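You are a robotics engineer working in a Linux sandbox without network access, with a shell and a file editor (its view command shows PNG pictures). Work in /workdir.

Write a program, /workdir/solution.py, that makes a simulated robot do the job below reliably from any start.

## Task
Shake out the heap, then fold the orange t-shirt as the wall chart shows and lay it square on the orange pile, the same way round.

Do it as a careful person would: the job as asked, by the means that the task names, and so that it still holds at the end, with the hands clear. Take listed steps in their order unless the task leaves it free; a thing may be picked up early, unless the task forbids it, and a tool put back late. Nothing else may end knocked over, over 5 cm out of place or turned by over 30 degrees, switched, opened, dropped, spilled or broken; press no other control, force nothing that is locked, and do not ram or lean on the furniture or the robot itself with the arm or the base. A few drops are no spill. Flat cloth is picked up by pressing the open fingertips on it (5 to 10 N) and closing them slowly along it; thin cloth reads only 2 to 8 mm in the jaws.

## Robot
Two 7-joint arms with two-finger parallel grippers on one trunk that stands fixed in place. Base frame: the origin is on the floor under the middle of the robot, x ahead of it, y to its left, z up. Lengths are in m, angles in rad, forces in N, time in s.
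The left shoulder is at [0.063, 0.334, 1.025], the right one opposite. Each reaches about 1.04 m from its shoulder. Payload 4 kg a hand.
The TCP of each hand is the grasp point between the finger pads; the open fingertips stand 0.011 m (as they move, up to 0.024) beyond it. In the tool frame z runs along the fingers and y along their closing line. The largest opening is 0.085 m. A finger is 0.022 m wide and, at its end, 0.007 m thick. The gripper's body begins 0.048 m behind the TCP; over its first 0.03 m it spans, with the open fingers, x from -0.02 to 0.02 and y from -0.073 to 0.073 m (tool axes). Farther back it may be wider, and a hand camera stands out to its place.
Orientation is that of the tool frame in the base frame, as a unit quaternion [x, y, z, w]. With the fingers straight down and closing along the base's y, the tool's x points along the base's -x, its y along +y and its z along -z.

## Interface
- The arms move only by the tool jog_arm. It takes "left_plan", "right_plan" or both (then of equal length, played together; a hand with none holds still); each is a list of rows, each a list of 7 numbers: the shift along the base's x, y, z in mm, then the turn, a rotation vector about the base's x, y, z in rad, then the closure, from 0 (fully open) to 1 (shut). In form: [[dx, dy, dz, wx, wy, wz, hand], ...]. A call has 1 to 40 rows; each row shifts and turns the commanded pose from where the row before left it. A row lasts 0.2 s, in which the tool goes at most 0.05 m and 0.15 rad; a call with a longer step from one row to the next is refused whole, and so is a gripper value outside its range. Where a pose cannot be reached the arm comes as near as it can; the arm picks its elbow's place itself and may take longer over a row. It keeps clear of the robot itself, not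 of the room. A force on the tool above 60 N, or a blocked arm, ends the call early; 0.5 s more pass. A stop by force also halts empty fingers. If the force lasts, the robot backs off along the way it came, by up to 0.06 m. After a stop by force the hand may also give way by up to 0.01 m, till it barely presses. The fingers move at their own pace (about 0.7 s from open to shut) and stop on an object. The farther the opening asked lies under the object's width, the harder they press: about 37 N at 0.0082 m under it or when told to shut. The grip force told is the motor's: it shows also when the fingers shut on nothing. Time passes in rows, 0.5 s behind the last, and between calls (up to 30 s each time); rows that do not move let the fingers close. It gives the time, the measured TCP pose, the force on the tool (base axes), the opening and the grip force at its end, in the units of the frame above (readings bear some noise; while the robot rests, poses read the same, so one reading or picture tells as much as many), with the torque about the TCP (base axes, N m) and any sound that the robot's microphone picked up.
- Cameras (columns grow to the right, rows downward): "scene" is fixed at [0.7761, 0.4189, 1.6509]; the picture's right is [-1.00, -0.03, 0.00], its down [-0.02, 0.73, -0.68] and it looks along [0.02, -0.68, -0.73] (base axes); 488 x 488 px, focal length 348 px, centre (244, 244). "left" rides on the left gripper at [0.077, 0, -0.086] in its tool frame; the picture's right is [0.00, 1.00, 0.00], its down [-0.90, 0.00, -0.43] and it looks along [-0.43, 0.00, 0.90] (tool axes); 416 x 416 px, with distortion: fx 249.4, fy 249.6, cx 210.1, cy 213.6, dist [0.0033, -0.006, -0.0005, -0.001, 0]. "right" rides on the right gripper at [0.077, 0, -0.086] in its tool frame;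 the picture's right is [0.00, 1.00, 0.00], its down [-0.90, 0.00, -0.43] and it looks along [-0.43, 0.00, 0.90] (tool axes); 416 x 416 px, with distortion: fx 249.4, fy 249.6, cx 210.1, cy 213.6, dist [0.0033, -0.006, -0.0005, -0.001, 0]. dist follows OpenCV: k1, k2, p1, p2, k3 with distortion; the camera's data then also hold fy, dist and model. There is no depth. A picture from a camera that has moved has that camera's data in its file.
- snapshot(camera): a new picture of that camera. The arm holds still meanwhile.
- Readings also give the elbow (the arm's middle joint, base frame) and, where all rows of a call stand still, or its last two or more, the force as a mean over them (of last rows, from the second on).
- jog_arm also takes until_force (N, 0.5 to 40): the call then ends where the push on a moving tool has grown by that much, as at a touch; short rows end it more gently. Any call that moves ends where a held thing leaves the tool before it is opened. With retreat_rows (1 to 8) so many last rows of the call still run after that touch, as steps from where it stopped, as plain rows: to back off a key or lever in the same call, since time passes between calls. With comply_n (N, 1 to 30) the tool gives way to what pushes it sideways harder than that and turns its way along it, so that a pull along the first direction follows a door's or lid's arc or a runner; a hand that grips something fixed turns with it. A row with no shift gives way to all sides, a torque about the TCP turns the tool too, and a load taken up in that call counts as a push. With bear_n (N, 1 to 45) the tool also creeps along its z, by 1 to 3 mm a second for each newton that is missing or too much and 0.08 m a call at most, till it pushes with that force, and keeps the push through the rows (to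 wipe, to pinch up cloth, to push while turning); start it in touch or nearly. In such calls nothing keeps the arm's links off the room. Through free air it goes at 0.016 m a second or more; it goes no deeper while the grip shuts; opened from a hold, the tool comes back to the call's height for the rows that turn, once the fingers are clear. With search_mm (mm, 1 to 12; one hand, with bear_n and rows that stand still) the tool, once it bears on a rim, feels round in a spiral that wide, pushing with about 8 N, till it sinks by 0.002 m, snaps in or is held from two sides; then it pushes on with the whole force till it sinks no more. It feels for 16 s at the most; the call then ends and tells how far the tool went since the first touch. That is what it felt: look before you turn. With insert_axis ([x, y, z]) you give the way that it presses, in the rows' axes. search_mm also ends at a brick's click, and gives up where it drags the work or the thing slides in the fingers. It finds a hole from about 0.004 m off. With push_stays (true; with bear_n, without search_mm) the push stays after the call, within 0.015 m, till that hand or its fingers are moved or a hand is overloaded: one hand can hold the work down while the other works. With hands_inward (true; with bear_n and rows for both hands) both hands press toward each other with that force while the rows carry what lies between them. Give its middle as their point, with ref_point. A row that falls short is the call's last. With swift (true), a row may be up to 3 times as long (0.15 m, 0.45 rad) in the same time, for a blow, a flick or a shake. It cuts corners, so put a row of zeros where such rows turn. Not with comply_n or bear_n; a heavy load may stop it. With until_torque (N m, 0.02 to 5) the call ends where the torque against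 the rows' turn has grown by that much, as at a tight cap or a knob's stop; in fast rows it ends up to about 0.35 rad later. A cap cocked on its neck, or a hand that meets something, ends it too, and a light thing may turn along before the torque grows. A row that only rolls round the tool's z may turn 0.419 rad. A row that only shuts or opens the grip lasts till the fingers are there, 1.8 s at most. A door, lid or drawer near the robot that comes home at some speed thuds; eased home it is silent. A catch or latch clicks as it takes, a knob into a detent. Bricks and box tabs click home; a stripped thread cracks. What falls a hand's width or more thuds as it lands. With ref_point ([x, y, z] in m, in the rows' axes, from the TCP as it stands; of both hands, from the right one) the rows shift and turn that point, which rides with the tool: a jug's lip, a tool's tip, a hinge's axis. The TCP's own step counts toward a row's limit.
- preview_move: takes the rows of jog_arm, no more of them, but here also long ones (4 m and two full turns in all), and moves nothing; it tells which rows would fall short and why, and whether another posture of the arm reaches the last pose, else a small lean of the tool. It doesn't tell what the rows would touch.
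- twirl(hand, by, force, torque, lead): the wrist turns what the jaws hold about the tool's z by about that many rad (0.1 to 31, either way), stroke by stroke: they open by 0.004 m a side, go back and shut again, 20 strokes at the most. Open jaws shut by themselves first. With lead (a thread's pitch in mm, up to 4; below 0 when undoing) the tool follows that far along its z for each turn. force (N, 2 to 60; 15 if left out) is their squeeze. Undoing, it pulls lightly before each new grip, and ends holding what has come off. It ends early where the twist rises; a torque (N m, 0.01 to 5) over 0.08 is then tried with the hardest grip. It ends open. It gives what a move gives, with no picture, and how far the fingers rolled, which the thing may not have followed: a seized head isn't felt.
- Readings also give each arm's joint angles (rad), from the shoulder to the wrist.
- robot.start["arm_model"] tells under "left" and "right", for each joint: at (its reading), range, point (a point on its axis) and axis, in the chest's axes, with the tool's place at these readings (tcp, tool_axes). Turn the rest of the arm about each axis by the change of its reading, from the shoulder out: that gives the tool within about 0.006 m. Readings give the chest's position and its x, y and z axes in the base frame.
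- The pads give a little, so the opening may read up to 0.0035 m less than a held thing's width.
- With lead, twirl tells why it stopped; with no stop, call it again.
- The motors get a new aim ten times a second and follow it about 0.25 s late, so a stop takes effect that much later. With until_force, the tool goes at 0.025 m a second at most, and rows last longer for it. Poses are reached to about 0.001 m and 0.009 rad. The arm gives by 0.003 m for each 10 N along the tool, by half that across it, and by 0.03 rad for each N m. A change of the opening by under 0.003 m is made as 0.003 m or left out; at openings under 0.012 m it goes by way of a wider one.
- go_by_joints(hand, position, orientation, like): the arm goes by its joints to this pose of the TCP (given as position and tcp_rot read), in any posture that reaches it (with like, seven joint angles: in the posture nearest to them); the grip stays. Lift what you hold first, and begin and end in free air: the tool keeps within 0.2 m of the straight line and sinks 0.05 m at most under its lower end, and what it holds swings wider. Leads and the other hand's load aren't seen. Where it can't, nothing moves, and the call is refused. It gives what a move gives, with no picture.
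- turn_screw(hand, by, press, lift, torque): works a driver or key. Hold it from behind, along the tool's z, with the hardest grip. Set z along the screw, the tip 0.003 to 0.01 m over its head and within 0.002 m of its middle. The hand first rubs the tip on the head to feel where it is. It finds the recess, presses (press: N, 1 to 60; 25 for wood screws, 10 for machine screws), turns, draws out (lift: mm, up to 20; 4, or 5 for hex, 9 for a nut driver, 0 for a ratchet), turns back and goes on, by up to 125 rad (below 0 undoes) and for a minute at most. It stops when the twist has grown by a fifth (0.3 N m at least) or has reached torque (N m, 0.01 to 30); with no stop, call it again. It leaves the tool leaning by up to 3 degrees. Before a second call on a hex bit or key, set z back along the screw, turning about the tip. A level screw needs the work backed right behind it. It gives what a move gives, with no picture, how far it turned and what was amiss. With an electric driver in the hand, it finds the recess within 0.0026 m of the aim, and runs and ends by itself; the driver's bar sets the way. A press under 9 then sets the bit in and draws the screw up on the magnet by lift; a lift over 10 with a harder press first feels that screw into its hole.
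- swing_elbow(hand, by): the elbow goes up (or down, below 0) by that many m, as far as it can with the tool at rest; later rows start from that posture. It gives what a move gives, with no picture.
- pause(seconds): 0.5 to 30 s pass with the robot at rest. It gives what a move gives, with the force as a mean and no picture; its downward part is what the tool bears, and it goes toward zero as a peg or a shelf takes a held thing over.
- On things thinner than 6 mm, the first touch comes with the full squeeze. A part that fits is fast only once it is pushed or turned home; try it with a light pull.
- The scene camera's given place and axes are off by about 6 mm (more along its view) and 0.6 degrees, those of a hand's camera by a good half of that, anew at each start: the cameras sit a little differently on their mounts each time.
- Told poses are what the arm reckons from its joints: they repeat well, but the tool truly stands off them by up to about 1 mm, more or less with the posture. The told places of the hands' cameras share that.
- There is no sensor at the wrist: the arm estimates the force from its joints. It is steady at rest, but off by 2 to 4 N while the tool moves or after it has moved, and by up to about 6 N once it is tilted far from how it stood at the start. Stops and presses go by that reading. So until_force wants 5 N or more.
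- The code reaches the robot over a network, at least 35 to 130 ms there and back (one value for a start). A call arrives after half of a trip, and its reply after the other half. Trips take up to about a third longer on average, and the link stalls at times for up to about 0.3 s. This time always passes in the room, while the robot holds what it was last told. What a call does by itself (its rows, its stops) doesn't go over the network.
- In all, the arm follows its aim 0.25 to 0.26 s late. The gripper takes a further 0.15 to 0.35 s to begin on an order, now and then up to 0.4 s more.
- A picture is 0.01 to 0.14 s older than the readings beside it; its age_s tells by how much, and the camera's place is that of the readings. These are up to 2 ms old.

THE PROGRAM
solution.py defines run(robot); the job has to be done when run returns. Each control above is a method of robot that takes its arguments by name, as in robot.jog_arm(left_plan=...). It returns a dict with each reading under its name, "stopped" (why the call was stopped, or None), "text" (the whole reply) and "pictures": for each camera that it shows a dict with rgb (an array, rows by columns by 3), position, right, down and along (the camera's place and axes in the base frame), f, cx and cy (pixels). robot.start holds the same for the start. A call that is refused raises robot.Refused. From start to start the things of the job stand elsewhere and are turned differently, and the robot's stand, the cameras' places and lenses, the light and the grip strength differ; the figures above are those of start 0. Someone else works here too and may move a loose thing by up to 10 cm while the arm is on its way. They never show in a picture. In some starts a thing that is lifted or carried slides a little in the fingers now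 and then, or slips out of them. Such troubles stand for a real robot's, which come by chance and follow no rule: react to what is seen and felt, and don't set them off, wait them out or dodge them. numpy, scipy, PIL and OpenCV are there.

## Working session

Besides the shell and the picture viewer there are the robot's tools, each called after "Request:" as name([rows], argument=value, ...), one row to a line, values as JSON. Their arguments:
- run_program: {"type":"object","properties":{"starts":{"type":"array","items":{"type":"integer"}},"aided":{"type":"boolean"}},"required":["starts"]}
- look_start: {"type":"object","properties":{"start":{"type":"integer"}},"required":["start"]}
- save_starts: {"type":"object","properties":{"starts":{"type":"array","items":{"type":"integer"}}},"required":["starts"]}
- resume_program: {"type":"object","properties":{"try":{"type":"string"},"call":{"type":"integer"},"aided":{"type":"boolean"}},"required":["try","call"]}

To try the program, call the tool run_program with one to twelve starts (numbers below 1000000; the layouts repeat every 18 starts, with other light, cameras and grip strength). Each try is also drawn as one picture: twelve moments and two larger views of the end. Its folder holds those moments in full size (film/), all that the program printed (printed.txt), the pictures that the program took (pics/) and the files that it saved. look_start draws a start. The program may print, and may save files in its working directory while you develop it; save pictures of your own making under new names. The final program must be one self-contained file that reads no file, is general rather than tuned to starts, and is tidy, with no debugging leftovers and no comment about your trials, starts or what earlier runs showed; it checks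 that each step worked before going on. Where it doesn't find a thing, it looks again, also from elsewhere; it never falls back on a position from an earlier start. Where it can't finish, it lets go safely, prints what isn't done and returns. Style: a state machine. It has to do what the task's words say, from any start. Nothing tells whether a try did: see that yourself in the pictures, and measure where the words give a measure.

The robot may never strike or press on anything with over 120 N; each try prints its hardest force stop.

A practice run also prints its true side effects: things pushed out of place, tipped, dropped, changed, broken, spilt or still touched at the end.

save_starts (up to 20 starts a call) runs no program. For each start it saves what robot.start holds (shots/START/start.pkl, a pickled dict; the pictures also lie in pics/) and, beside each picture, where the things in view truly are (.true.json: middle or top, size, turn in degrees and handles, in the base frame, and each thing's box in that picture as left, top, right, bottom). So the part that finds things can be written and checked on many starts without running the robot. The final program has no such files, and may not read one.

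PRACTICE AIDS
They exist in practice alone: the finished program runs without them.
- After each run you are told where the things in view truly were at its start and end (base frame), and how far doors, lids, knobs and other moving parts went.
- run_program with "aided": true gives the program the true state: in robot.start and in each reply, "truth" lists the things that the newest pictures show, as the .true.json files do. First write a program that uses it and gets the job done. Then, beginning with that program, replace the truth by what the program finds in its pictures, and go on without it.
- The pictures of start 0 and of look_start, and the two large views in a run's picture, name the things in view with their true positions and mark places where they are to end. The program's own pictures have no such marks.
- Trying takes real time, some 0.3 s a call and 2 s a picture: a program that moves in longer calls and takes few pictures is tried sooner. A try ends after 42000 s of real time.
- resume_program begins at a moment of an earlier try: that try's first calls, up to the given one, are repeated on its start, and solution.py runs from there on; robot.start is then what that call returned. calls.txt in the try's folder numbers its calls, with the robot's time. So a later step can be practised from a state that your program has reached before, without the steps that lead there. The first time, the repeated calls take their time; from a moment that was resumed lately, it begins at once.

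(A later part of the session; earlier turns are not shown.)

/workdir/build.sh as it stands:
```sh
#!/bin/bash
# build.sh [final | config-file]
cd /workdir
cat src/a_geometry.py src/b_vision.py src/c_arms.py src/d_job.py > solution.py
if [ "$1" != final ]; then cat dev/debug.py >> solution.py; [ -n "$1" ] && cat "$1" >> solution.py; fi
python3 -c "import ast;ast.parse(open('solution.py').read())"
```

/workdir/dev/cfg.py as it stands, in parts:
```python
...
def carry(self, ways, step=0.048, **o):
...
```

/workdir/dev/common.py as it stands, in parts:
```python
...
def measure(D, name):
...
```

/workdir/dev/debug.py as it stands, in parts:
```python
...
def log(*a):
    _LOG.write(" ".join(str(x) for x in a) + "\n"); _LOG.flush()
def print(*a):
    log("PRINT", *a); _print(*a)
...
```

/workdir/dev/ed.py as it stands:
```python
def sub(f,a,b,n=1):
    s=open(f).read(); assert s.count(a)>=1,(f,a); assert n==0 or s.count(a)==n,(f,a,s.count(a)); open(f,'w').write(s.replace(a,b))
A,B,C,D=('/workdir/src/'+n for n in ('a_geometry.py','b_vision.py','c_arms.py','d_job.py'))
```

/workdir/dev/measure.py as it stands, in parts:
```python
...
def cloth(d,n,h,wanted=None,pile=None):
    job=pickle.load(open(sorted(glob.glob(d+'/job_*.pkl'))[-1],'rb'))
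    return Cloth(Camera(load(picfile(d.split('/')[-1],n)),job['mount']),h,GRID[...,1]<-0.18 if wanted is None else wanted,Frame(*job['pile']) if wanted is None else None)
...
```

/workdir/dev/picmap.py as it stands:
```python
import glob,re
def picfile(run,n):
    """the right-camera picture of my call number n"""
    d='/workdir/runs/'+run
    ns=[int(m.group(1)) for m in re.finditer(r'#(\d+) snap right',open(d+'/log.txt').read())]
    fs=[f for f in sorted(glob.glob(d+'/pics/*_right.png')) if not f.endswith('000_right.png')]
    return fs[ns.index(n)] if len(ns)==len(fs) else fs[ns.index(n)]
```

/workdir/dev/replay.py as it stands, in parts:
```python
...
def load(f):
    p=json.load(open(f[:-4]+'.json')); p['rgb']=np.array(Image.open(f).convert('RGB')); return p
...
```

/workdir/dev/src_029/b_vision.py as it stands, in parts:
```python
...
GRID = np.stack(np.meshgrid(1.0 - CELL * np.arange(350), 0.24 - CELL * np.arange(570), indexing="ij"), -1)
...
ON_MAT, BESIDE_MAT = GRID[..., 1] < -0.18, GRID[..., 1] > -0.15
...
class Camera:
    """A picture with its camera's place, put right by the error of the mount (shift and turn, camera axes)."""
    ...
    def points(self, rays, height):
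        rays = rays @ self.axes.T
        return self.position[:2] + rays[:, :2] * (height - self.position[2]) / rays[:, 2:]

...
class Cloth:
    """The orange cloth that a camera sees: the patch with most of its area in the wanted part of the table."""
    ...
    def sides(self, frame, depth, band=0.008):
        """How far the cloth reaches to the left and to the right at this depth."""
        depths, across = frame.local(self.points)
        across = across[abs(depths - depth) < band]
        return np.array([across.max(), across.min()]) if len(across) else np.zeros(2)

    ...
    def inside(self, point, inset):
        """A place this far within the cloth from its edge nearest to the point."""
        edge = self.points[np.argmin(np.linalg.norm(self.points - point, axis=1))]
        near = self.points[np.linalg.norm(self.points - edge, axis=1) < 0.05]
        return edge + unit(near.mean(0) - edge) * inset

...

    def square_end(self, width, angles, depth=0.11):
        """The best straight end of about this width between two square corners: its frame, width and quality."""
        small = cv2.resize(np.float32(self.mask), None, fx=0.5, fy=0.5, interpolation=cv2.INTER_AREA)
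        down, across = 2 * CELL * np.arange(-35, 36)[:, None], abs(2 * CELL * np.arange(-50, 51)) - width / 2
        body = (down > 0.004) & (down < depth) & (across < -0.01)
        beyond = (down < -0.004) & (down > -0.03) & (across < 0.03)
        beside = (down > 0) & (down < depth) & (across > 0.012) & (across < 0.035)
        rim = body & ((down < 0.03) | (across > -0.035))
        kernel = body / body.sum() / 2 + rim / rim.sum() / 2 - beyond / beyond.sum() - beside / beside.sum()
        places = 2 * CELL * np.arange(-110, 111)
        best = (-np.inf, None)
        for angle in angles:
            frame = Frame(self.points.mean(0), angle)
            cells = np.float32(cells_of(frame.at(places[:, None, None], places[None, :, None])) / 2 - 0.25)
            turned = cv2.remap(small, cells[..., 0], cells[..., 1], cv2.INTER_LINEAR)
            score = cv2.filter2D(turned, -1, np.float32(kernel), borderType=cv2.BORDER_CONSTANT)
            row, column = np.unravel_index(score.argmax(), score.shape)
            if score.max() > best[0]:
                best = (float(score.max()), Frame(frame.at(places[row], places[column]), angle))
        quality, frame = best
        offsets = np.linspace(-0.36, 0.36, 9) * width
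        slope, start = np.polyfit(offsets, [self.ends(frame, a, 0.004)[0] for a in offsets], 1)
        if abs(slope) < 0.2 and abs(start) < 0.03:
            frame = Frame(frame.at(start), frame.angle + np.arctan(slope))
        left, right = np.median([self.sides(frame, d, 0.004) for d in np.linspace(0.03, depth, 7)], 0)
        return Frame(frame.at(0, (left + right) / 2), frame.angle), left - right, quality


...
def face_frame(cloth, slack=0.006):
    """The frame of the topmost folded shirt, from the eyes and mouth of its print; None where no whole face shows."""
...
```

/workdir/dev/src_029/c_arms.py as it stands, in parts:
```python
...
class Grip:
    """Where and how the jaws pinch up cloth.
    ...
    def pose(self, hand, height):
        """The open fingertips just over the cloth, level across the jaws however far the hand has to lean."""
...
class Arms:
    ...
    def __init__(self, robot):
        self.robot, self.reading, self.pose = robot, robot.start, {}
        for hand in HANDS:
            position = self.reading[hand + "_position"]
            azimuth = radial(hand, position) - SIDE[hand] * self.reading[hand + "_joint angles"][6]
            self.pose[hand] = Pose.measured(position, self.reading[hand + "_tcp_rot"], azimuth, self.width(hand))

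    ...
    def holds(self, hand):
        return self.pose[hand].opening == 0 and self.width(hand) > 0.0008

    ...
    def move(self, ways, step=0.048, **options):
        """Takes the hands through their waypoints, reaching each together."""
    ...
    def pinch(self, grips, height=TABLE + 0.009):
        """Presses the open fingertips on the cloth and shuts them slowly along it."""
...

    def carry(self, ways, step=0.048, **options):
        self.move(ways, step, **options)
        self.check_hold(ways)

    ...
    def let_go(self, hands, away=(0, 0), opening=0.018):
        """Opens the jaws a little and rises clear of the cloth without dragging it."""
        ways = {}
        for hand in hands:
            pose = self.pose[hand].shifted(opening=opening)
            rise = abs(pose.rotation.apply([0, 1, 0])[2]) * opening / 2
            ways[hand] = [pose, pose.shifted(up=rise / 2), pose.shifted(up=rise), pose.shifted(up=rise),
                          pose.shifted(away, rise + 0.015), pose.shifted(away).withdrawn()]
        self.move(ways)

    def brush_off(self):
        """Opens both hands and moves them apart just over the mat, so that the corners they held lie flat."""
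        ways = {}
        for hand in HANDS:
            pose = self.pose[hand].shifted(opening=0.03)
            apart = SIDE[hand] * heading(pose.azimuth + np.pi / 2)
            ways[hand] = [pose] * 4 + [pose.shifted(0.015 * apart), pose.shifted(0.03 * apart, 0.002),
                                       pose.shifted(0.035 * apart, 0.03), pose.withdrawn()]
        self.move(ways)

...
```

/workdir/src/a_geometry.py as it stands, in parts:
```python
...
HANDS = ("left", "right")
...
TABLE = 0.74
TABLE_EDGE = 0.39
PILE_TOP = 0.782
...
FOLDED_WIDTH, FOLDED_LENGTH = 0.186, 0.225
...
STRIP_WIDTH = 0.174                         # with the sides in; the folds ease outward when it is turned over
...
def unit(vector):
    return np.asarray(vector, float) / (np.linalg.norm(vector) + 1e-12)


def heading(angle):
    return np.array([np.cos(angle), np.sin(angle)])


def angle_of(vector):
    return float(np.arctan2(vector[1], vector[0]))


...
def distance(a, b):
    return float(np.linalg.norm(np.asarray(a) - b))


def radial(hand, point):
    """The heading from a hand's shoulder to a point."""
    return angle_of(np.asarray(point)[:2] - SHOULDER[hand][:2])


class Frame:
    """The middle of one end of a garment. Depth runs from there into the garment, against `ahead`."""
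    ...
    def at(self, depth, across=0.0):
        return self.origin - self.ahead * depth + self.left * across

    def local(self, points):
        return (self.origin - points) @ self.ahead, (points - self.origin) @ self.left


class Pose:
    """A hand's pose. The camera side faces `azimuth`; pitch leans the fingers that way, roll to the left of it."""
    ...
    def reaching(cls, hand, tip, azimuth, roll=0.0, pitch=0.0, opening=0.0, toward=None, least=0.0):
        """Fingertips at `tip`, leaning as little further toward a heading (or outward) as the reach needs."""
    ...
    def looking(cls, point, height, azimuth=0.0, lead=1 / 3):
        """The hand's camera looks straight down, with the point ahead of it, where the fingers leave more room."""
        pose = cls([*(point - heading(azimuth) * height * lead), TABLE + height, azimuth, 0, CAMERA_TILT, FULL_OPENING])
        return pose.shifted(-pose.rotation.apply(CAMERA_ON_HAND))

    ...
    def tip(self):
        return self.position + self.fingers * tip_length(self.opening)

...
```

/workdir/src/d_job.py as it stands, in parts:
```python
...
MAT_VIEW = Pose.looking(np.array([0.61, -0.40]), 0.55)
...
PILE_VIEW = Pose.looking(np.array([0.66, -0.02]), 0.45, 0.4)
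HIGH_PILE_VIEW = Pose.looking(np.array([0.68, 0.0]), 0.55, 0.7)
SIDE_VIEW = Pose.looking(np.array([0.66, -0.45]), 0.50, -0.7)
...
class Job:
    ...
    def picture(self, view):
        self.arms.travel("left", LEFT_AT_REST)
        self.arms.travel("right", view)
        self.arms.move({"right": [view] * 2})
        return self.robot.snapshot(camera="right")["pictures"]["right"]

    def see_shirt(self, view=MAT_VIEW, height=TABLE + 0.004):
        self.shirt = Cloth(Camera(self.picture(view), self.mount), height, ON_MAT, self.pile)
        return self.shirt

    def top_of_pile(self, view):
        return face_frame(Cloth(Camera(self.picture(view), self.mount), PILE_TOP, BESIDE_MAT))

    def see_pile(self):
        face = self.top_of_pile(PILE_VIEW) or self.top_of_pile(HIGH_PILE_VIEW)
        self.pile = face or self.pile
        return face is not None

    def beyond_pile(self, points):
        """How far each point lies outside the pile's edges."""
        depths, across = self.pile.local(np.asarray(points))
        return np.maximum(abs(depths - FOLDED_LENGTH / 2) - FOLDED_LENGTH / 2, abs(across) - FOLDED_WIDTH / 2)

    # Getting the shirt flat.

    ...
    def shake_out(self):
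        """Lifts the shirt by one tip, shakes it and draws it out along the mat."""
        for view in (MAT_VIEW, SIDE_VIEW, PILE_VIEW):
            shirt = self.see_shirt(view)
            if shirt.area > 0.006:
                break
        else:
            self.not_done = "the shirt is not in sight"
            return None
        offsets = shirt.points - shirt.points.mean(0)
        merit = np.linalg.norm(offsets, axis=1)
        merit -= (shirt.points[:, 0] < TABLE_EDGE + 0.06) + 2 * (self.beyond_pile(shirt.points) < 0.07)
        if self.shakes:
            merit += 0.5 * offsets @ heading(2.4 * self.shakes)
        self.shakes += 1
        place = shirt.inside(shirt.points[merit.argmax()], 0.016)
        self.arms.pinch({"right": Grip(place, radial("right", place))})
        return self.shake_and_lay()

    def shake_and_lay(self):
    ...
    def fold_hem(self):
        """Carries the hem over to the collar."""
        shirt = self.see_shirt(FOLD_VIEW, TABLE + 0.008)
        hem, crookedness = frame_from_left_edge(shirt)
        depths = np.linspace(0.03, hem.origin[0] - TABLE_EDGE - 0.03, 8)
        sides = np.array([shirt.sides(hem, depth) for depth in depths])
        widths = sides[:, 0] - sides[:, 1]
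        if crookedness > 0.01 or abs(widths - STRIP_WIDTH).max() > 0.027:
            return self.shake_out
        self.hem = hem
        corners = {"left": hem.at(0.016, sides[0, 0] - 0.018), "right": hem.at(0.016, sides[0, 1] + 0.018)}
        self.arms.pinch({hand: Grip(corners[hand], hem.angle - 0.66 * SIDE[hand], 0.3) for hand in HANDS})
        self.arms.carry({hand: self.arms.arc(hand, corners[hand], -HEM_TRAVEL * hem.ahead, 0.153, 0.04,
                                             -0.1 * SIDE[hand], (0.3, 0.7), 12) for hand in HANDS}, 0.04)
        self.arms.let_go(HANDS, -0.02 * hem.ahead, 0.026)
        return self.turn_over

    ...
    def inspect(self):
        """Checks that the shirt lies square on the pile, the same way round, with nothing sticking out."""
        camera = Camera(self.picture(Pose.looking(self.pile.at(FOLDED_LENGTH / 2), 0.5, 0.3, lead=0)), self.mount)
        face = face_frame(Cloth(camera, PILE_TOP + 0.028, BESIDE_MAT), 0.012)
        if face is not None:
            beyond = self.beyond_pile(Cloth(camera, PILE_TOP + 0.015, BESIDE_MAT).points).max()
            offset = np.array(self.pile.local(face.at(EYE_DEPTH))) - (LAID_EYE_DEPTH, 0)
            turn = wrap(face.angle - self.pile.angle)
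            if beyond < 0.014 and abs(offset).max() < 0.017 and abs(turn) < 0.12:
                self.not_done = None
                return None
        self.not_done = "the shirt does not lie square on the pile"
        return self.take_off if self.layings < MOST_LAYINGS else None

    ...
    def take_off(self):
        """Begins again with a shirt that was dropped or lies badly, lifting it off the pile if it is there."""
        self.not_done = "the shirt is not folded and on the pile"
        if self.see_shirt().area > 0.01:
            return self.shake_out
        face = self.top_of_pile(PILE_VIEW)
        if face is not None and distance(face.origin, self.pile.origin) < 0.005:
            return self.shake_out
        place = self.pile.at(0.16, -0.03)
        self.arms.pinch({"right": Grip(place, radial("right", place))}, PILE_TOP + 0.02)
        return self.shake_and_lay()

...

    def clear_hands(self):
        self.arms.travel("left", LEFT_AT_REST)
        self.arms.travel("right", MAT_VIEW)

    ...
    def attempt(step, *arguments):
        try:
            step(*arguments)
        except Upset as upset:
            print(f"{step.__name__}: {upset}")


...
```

View /workdir/m.png

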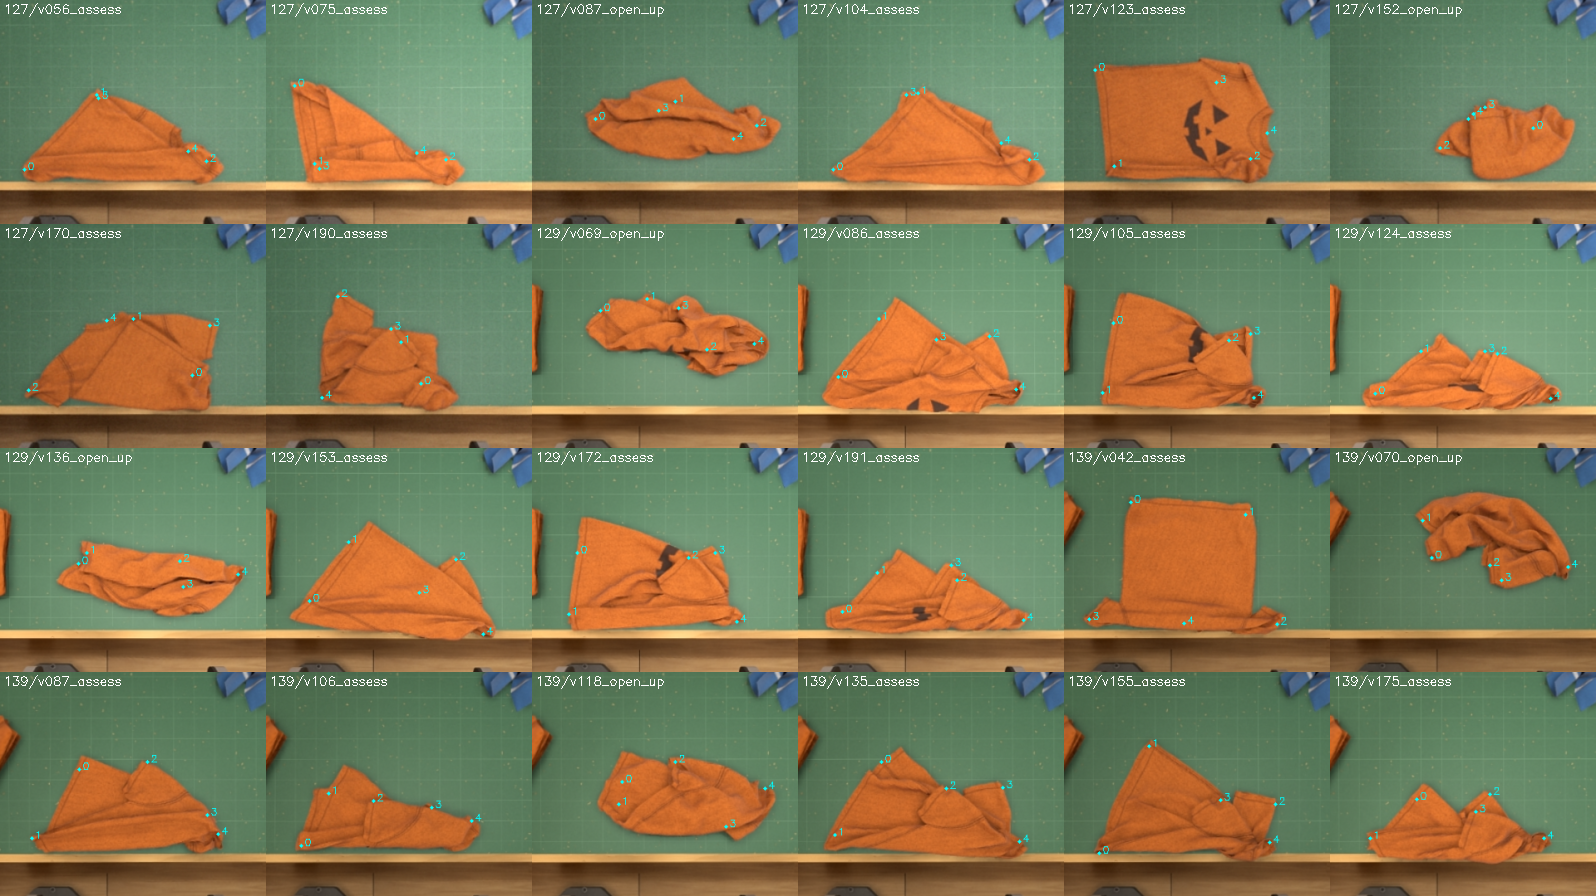

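```bash
cd /workdir
cat > dev/t9.py <<'EOF'
exec(open('/workdir/dev/measure.py').read().split("if __name__")[0])
from multiprocessing import Pool
def one(d):
    L=open(d+'/log.txt').read().split('\n'); out=[]; st=None; last=None; prev=None; seq=[]
    for l in L:
        if l.startswith('STATE'): st=l.split()[1]
        m=re.match(r'\s+#(\d+) snap right (.*)',l)
        if m: last=(int(m.group(1)),ast.literal_eval(m.group(2)))
        if re.match(r'\s+#\d+ .*\] pinch<(take_tips|shake_out|open_up)',l) and st in('open_up','shake_out'):
            P=[np.array(ast.literal_eval(x))[:2] for x in re.findall(r'\| [lr] (\[.*?\])',l)]
            c=cloth(d,last[0],TABLE+.004); seq.append(dict(run=d.split('/')[-1],n=last[0],state=st,P=P,K=np.array(last[1]['own_corners']+[last[1]['neck']]),mask=np.packbits(c.mask),area=c.area,prev=prev,img=c.image[70:340,170:490],res=None))
        m=re.match(r'\s+= (\w+) -> (\w+)',l)
        if m and m.group(1)=='assess' and seq and seq[-1]['res'] is None: seq[-1]['res']=m.group(2)
        if m and m.group(1)!='assess': prev=m.group(1)
    return seq
with Pool(2) as p: R=sum(p.map(one,sorted(glob.glob('/workdir/runs/02[12568]_*')+glob.glob('/workdir/runs/031_*'))),[])
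pickle.dump(R,open('/workdir/tmp/unfold.pkl','wb'))
def lab(p,K):
    d=np.linalg.norm(K[:,:2]-p,axis=1)-np.array([0,0,.01,.01,0]); return 'HHSSN'[d.argmin()] if d.min()<.085 else '-'
from collections import Counter
C=Counter()
for i,r in enumerate(R):
    r['lab']=''.join(sorted(lab(p,r['K']) for p in r['P']))
for i,r in enumerate(R):
    if r['state']=='open_up' and r['prev']!='swap_sleeves' and R[i-1]['run']==r['run']:
        C[(R[i-1]['lab'],r['lab'],'ok' if r['res'] in('spread','swap_sleeves','turn_face') else 'no')]+=1
for k in sorted(C): print(k,C[k],end='; ')
EOF
python3 dev/t9.py
```

```text
('-', '-S', 'no') 1; ('-', 'HS', 'no') 2; ('-', 'SS', 'no') 2; ('-H', '-S', 'no') 1; ('-H', 'HN', 'no') 1; ('-H', 'HS', 'no') 2; ('-H', 'SS', 'no') 1; ('-H', 'SS', 'ok') 1; ('H', '-H', 'no') 1; ('H', 'HN', 'no') 2; ('H', 'HS', 'no') 9; ('HH', 'HH', 'no') 1; ('HN', '-N', 'no') 1; ('HN', 'HN', 'no') 15; ('HN', 'HS', 'no') 4; ('HS', '-H', 'no') 2; ('HS', '-S', 'no') 3; ('HS', 'HH', 'no') 1; ('HS', 'HS', 'no') 16; ('HS', 'SS', 'no') 24; ('HS', 'SS', 'ok') 15; ('N', 'HN', 'no') 7; ('N', 'HS', 'no') 1; ('S', 'HS', 'no') 30; ('S', 'SS', 'no') 17; ('S', 'SS', 'ok') 39; ('SS', '-H', 'no') 5; ('SS', 'HN', 'no') 2; ('SS', 'HS', 'no') 13; ('SS', 'SS', 'no') 1; ('SS', 'SS', 'ok') 8; 
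```

```bash
cd /workdir; cat > dev/t10.py <<'EOF'
exec(open('/workdir/dev/measure.py').read().split("if __name__")[0])
from collections import Counter
R=pickle.load(open('/workdir/tmp/unfold.pkl','rb'))
def lab(p,K):
    d=np.linalg.norm(K[:,:2]-p,axis=1)-np.array([0,0,.01,.01,0]); return 'HHSSN'[d.argmin()] if d.min()<.085 else '-'
for r in R:
    r['lab']=''.join(sorted(lab(p,r['K']) for p in r['P'])); c=Cloth.__new__(Cloth); c.mask=np.unpackbits(r['mask'])[:350*570].reshape(350,570)>0; c.points=GRID[c.mask]; r['c']=c
    r['ok']=r['res'] in('spread','swap_sleeves')
if __name__=='__main__':
  seqs={}
  for r in R:
    if r['run']>'022' and r['prev']!='swap_sleeves': seqs.setdefault(r['run'],[]).append(('|' if r['state']=='shake_out' else '')+r['lab']+('*' if r['ok'] else ''))
  for k,v in Counter(' '.join(s) for s in seqs.values()).most_common(): print(v,k)
  def second_peak(c,tips):
    return c.inside(c.points[np.min([np.linalg.norm(c.points-t,axis=1) for t in tips],0).argmax()],.016)
  def off_triangle(c,tips):
    T=np.float32(tips); pts=c.points[::3]; d=[-cv2.pointPolygonTest(T,(float(x),float(y)),True) for x,y in pts]; return c.inside(pts[np.argmax(d)],.016),max(d)
  C=Counter()
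  for i,r in enumerate(R):
    p=R[i-1]
    if p['run']!=r['run'] or p['state']!='open_up' or p['ok'] or r['prev']!='open_up' or p['lab'] not in('HN','HS'): continue
    c=r['c']; tips=[c.tip(d,0) for d in ([1,0],[-.5,1],[-.5,-1])]; far=max(tips[1:],key=lambda e:distance(e,tips[0]))
    mid=(far+tips[0])/2; n=unit((far-tips[0])[::-1]*(1,-1)); n*=np.sign(n@(mid-c.points.mean(0)))
    for nm,q in (('apex',c.tip([1,0])),('far',c.inside(far,.016)),('tri',off_triangle(c,tips)[0]),('normal',c.tip(n))):
        C[(p['lab'],nm,lab(q,r['K']))]+=1
  for k in sorted(C): print(k,C[k],end='; ')
EOF
python3 dev/t10.py
```

```text
25 |S SS*
6 |S HS SS*
2 |S SS HS
2 |S HS HS SS*
1 |S SS* |N HN HS -H -S |- -S |S HS
1 |S SS -H HS SS*
1 |S SS* |H -H SS*
1 |S HS HS
1 |S |S SS*
1 |S SS SS*
1 |S SS* HN HN HN |H HS SS*
1 |S |S HS SS* HN HN -N
1 |S |S HS HS SS SS*
1 |S SS HS SS*
1 |S HS SS SS*
1 |S SS SS* HS HS
1 |S HS HS SS SS* HS
1 |S |S HS SS SS*
1 |S SS* |S SS*
1 |S |N |N HS SS |S HS HS HS HS |S |S HS HS HH HH
1 |S |S SS* |N HN HS SS*
1 |S SS* |N HN HN HN |N HN HN HN |H
1 |S SS* |N HN HN |N HN HN HN HN HN |H
1 |S SS* |S HS SS*
1 |S SS* |N HN HN HN HN HS SS*
1 |S |S SS* |S |S HS HS -H HS HS
1 |S SS HS HS SS SS* |H
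1 |S SS* -H |H HS
1 |S SS |S SS SS* |H HS SS SS |S
('HN', 'apex', '-') 1; ('HN', 'apex', 'H') 19; ('HN', 'apex', 'S') 6; ('HN', 'far', 'H') 6; ('HN', 'far', 'N') 20; ('HN', 'normal', 'H') 5; ('HN', 'normal', 'N') 6; ('HN', 'normal', 'S') 15; ('HN', 'tri', '-') 1; ('HN', 'tri', 'H') 4; ('HN', 'tri', 'N') 3; ('HN', 'tri', 'S') 18; ('HS', 'apex', '-') 2; ('HS', 'apex', 'H') 4; ('HS', 'apex', 'S') 51; ('HS', 'far', 'H') 10; ('HS', 'far', 'S') 47; ('HS', 'normal', '-') 1; ('HS', 'normal', 'H') 8; ('HS', 'normal', 'N') 44; ('HS', 'normal', 'S') 4; ('HS', 'tri', 'H') 7; ('HS', 'tri', 'N') 43; ('HS', 'tri', 'S') 7; 
```

```bash
cd /workdir; python3 - <<'EOF'
exec(open('/workdir/dev/ed.py').read())
sub(B,'''    def square_end(self''','''    def beyond_tips(self):
        """How far each point stands out of the triangle between the cloth's right, far and left tips."""
        tips = [self.tip(direction, 0) for direction in ([-0.5, -1], [1, 0], [-0.5, 1])]
        return -np.minimum(*(Frame(a, angle_of(b - a)).local(self.points)[1] for a, b in zip(tips, tips[1:])))

    def square_end(self''')
sub(C,'''        self.robot, self.reading, self.pose = robot, robot.start, {}
''','''        self.robot, self.reading, self.pose = robot, robot.start, {}
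        self.carrying = False
''')
sub(C,'''    def carry(self, ways, step=0.048, **options):
''','''    def carry(self, ways, step=0.048, **options):
        self.carrying = True
''')
sub(C,'''without dragging it."""
        ways = {}
''','''without dragging it."""
        self.carrying, ways = False, {}
''')
sub(C,'''they held lie flat."""
        ways = {}
''','''they held lie flat."""
        self.carrying, ways = False, {}
''')
sub(D,'''    def top_of_pile(self, view):
        return face_frame(Cloth(Camera(self.picture(view), self.mount), PILE_TOP, BESIDE_MAT))

    def see_pile(self):
        face = self.top_of_pile(PILE_VIEW) or self.top_of_pile(HIGH_PILE_VIEW)
        self.pile = face or self.pile
        return face is not None
''','''    def see_pile(self):
        for view in (PILE_VIEW, HIGH_PILE_VIEW):
            face = face_frame(Cloth(Camera(self.picture(view), self.mount), PILE_TOP, BESIDE_MAT))
            if face is not None:
                self.pile = face
                return True
        return False

    def camera_over_pile(self):
        return Camera(self.picture(Pose.looking(self.pile.at(FOLDED_LENGTH / 2), 0.5, 0.3, lead=0)), self.mount)
''')
s=open(D).read(); i=s.index('        """Lifts the shirt by one tip'); j=s.index("        place = shirt.inside(shirt.points[merit.argmax()]")
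s=s[:i]+'''        """Lifts the shirt by one tip, shakes it and draws it out along the mat.

        Where opening it up has failed, it takes a tip other than those that were tried: that is mostly a sleeve.
        """
        if not any(self.see_shirt(view).area > 0.006 for view in (MAT_VIEW, SIDE_VIEW, HIGH_PILE_VIEW)):
            self.not_done = "the shirt is not in sight"
            return None
        shirt = self.shirt
        offsets = shirt.points - shirt.points.mean(0)
        if self.openings and not self.spreads:
            merit = shirt.beyond_tips()
        else:
            merit = np.linalg.norm(offsets, axis=1) + 0.5 * (self.shakes > 0) * offsets @ heading(2.4 * self.shakes)
        merit -= (shirt.points[:, 0] < TABLE_EDGE + 0.06) + 2 * (self.beyond_pile(shirt.points) < 0.07)
        self.shakes, self.openings = self.shakes + 1, 0
'''+s[j:]
i=s.index("        if self.see_shirt().area > 0.01:"); j=s.index("    def clear_hands(")
s=s[:i]+'''        if any(self.see_shirt(view).area > 0.015 for view in (MAT_VIEW, HIGH_PILE_VIEW)):
            return self.shake_out
        cloth = Cloth(self.camera_over_pile(), PILE_TOP, BESIDE_MAT)
        face, overhang = face_frame(cloth, 0.003), cloth.points[self.beyond_pile(cloth.points) > 0.03]
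        if len(overhang):
            place = self.pile.at(*np.clip(self.pile.local(overhang.mean(0)), (0.03, -0.06), (0.19, 0.06)))
        elif face is None or distance(face.origin, self.pile.origin) > 0.005:
            place = self.pile.at(0.16, -0.03)
        else:
            return self.shake_out
        self.arms.pinch({"right": Grip(place, radial("right", place))}, PILE_TOP + 0.02)
        return self.shake_and_lay()

    def recover(self, state):
        """Puts down whatever the hands hold and picks the state to go on from."""
        arms = self.arms
        shut = [hand for hand in HANDS if arms.pose[hand].opening == 0]
        low = [hand for hand in HANDS if hand in shut or arms.pose[hand].tip()[2] < TABLE + 0.1]
        lifted = arms.carrying and state not in (self.fold_left, self.fold_right, self.fold_hem)
        if lifted and any(map(arms.holds, shut)):
            self.attempt(self.lower_to_mat, shut)
        if low:
            self.attempt(arms.let_go, low, (0, 0), 0.04)
        if lifted:
            return self.take_off
        again = {self.fold_right: self.slide_over, self.spread: self.assess, self.swap_sleeves: self.assess}
        return again.get(state, state)

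    def lower_to_mat(self, hands):
        """Lifts what is still held clear, and lowers it onto the mat well away from the table's edge."""
        tips = {hand: self.arms.pose[hand].tip() for hand in hands}
        dx, dy = np.array([0.6, -0.39]) - np.mean(list(tips.values()), 0)[:2]
        dx = max([dx] + [0.56 - tips[hand][0] for hand in hands if self.arms.holds(hand)])
        ways = {}
        for hand, (x, y, z) in tips.items():
            stops = [(x, y, max(z, 1.1)), (x + dx, y + dy, 1.2), (x + dx, y + dy, 0.8)]
            ways[hand] = [Pose.reaching(hand, stop, self.arms.pose[hand].azimuth, least=0.7) for stop in stops]
        self.arms.move(ways)

'''+s[j:]
open(D,'w').write(s)
sub(D,'''        camera = Camera(self.picture(Pose.looking(self.pile.at(FOLDED_LENGTH / 2), 0.5, 0.3, lead=0)), self.mount)
        face = face_frame(Cloth(camera, PILE_TOP + 0.028''','''        camera = self.camera_over_pile()
        face = face_frame(Cloth(camera, PILE_TOP + 0.028''')
sub(D,'''        widths = sides[:, 0] - sides[:, 1]
        if crookedness > 0.01 or abs(widths - STRIP_WIDTH).max() > 0.027:
''','''        misfit = abs(sides[:, 0] - sides[:, 1] - STRIP_WIDTH).max()
        if crookedness > 0.01 or misfit > 0.027 or distance(hem.origin, self.hem.origin) > 0.03:
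''')
EOF
./build.sh final; awk 'length>120{print FILENAME": "FNR": "length}' src/*.py
python3 dev/replay.py 029 -s 2>&1 | grep -v "inspect\|PRINT" | cut -c1-150
python3 - <<'EOF'
import pickle,glob,numpy as np
print([round(1e3*np.linalg.norm(r[i][3][0]-r[i-1][3][0])) for f in sorted(glob.glob('/workdir/tmp/maps/029*/rec.pkl')) for r in [pickle.load(open(f,'rb'))] for i in range(len(r)) if r[i][0]=='fold_hem'])
EOF
cat > dev/t11.py <<'EOF'
exec(open('/workdir/dev/t10.py').read().split("if __name__")[0])
C=Counter()
for i,r in enumerate(R):
    p=R[i-1]
    if p['run']!=r['run'] or p['state']!='open_up' or p['ok'] or r['prev']!='open_up': continue
    c=r['c']; m=c.beyond_tips()-(c.points[:,0]<.45); C[p['lab'],lab(c.inside(c.points[m.argmax()],.016),r['K'])]+=1
print(sorted(C.items()))
d='/workdir/runs/031_start163'; job=pickle.load(open(sorted(glob.glob(d+'/job_*.pkl'))[-1],'rb'))
EOF
python3 dev/t11.py
```

```text
200: SH o sp swap o sp L s s R H T I
201: SH o sp L s s R H T I
202: SH o o (26 pictures unused)
  !! picture runs/029_start202/pics/077_right.png is from elsewhere
203: SH o o sp swap o sp L s s R H T I
204: SH o sp swap o sp sp L s s R H T I
205: SH o o o SH o o sp L s s R H T I
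206: SH o sp swap o sp L s s R SH o o o sp L s s R SH o o sp L s s R H T I
207: SH o o o SH o o sp L s s R H T I
208: SH o o sp swap o sp L s s R H T I
209: SH o o SH o o o o swap o sp L s s R H T I
210: SH o o o o SH o o sp L s s R H T I
211: SH o sp L s s R H T I
[6, 7, 7, 6, 6, 12, 10, 8, 10, 8, 5]Traceback (most recent call last):
  File "/workdir/dev/t11.py", line 1, in <module>
    exec(open('/workdir/dev/t10.py').read().split("if __name__")[0])
    ~~~~^^^^^^^^^^^^^^^^^^^^^^^^^^^^^^^^^^^^^^^^^^^^^^^^^^^^^^^^^^^^
  File "<string>", line 1
    exec(open('/workdir/dev/measure.py').read().split("
                                                      ^
SyntaxError: unterminated string literal (detected at line 1)
```

```bash
cd /workdir && ls && cat build.sh && wc -l src/*.py solution.py && cat dev/cfg.py && cat dev/t11.py
```

```text
__pycache__
build.sh
crop.py
dev
ends.py
m.png
m2.png
mont.py
pics
runs
shots
sleeves.py
solution.py
src
stages.py
start0
summ.sh
tmp
tools_geo.py
tools_mont.py
views.py
#!/bin/bash
# build.sh [final | config-file]
cd /workdir
cat src/a_geometry.py src/b_vision.py src/c_arms.py src/d_job.py > solution.py
if [ "$1" != final ]; then cat dev/debug.py >> solution.py; [ -n "$1" ] && cat "$1" >> solution.py; fi
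python3 -c "import ast;ast.parse(open('solution.py').read())"
  152 src/a_geometry.py
  247 src/b_vision.py
  173 src/c_arms.py
  414 src/d_job.py
  986 solution.py
 1972 total
FAULTS = [("shake_out", 1, ["right"], 1), ("swap_sleeves", 1, ["left"], 1), ("spread", 1, ["right"], 1), ("spread", 2, ["left"], 0.34),
          ("fold_left", 1, ["left"], 0.5), ("fold_right", 1, ["right"], 0.5), ("fold_hem", 1, ["left"], 0.5), ("turn_over", 1, ["left"], 1),
          ("turn_over", 2, ["right"], 1), ("turn_over", 3, list(HANDS), 0.34), ("turn_over", 3, ["left"], 0.67), ("open_up", 3, list(HANDS), 1)]
FAULT, _cnt, _fired = [None], {}, [None]
def STOP(name, job, spy, real):
    return real > 3600 and _fired[0] and name in ("open_up", "swap_sleeves")
_carry = Arms.carry
def carry(self, ways, step=0.048, **o):
    s = _state[0]; _cnt[s] = _cnt.get(s, 0) + 1
    if FAULT[0][:2] == (s, _cnt[s]):
        hands, share = FAULT[0][2:]; k = int(len(next(iter(ways.values()))) * share); _fired[0] = True
        self.move({h: w[:k] for h, w in ways.items()}, step)
        log("FAULT", FAULT[0])
        self.move({h: [self.pose[h].shifted(opening=0.035)] * 5 for h in hands})
        self.move({h: [self.pose[h].shifted(opening=0.0)] * 4 for h in hands})
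        self.robot.snapshot(camera="scene")
        return self.check_hold(ways)
    return _carry(self, ways, step, **o)
Arms.carry = carry
_lower = Job.lower_to_mat
def lower_to_mat(self, hands):
    _lower(self, hands); self.robot.snapshot(camera="scene")
Job.lower_to_mat = lower_to_mat
AFTER = lambda job: None
def VARIANT(i):
    FAULT[0] = FAULTS[i]
_STARTS={127: [0.6778, 0.4208, 1.6444, 0.4523, -0.0815, 1.0844], 128: [0.5472, -1.267, 1.8783, 0.5427, -0.0315, 1.0822], 129: [0.6995, 0.5391, 1.4744, 0.3749, -0.0322, 1.0054], 139: [0.7195, 0.3673, 1.6865, 0.3745, -0.0382, 1.0487], 143: [0.2811, -0.8069, 1.6265, 0.3735, -0.0438, 1.0919], 145: [0.0788, -1.0588, 1.7954, 0.5435, -0.0139, 1.0875], 147: [0.296, 0.7303, 1.7139, 0.3746, -0.0369, 1.0389], 157: [0.6286, 0.3341, 1.7205, 0.3764, -0.0072, 1.0203], 161: [0.6784, -1.0498, 1.5102, 0.375, -0.0287, 1.0869], 163: [0.379, -0.8462, 1.643, 0.3756, -0.0187, 1.029], 165: [0.6504, -1.0965, 1.5606, 0.3737, -0.0414, 1.1004], 175: [0.4578, -1.0372, 1.4582, 0.5383, -0.0755, 1.0377]}
_run = run
def run(robot):
    me = list(robot.start["pictures"]["scene"]["position"]) + list(robot.start["left_position"])
    n = min(_STARTS, key=lambda s: distance(_STARTS[s], me))
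    VARIANT(list(_STARTS).index(n)); log("START", n, list(_STARTS).index(n))
    _run(robot)
exec(open('/workdir/dev/t10.py').read().split("if __name__")[0])
C=Counter()
for i,r in enumerate(R):
    p=R[i-1]
    if p['run']!=r['run'] or p['state']!='open_up' or p['ok'] or r['prev']!='open_up': continue
    c=r['c']; m=c.beyond_tips()-(c.points[:,0]<.45); C[p['lab'],lab(c.inside(c.points[m.argmax()],.016),r['K'])]+=1
print(sorted(C.items()))
d='/workdir/runs/031_start163'; job=pickle.load(open(sorted(glob.glob(d+'/job_*.pkl'))[-1],'rb'))
```

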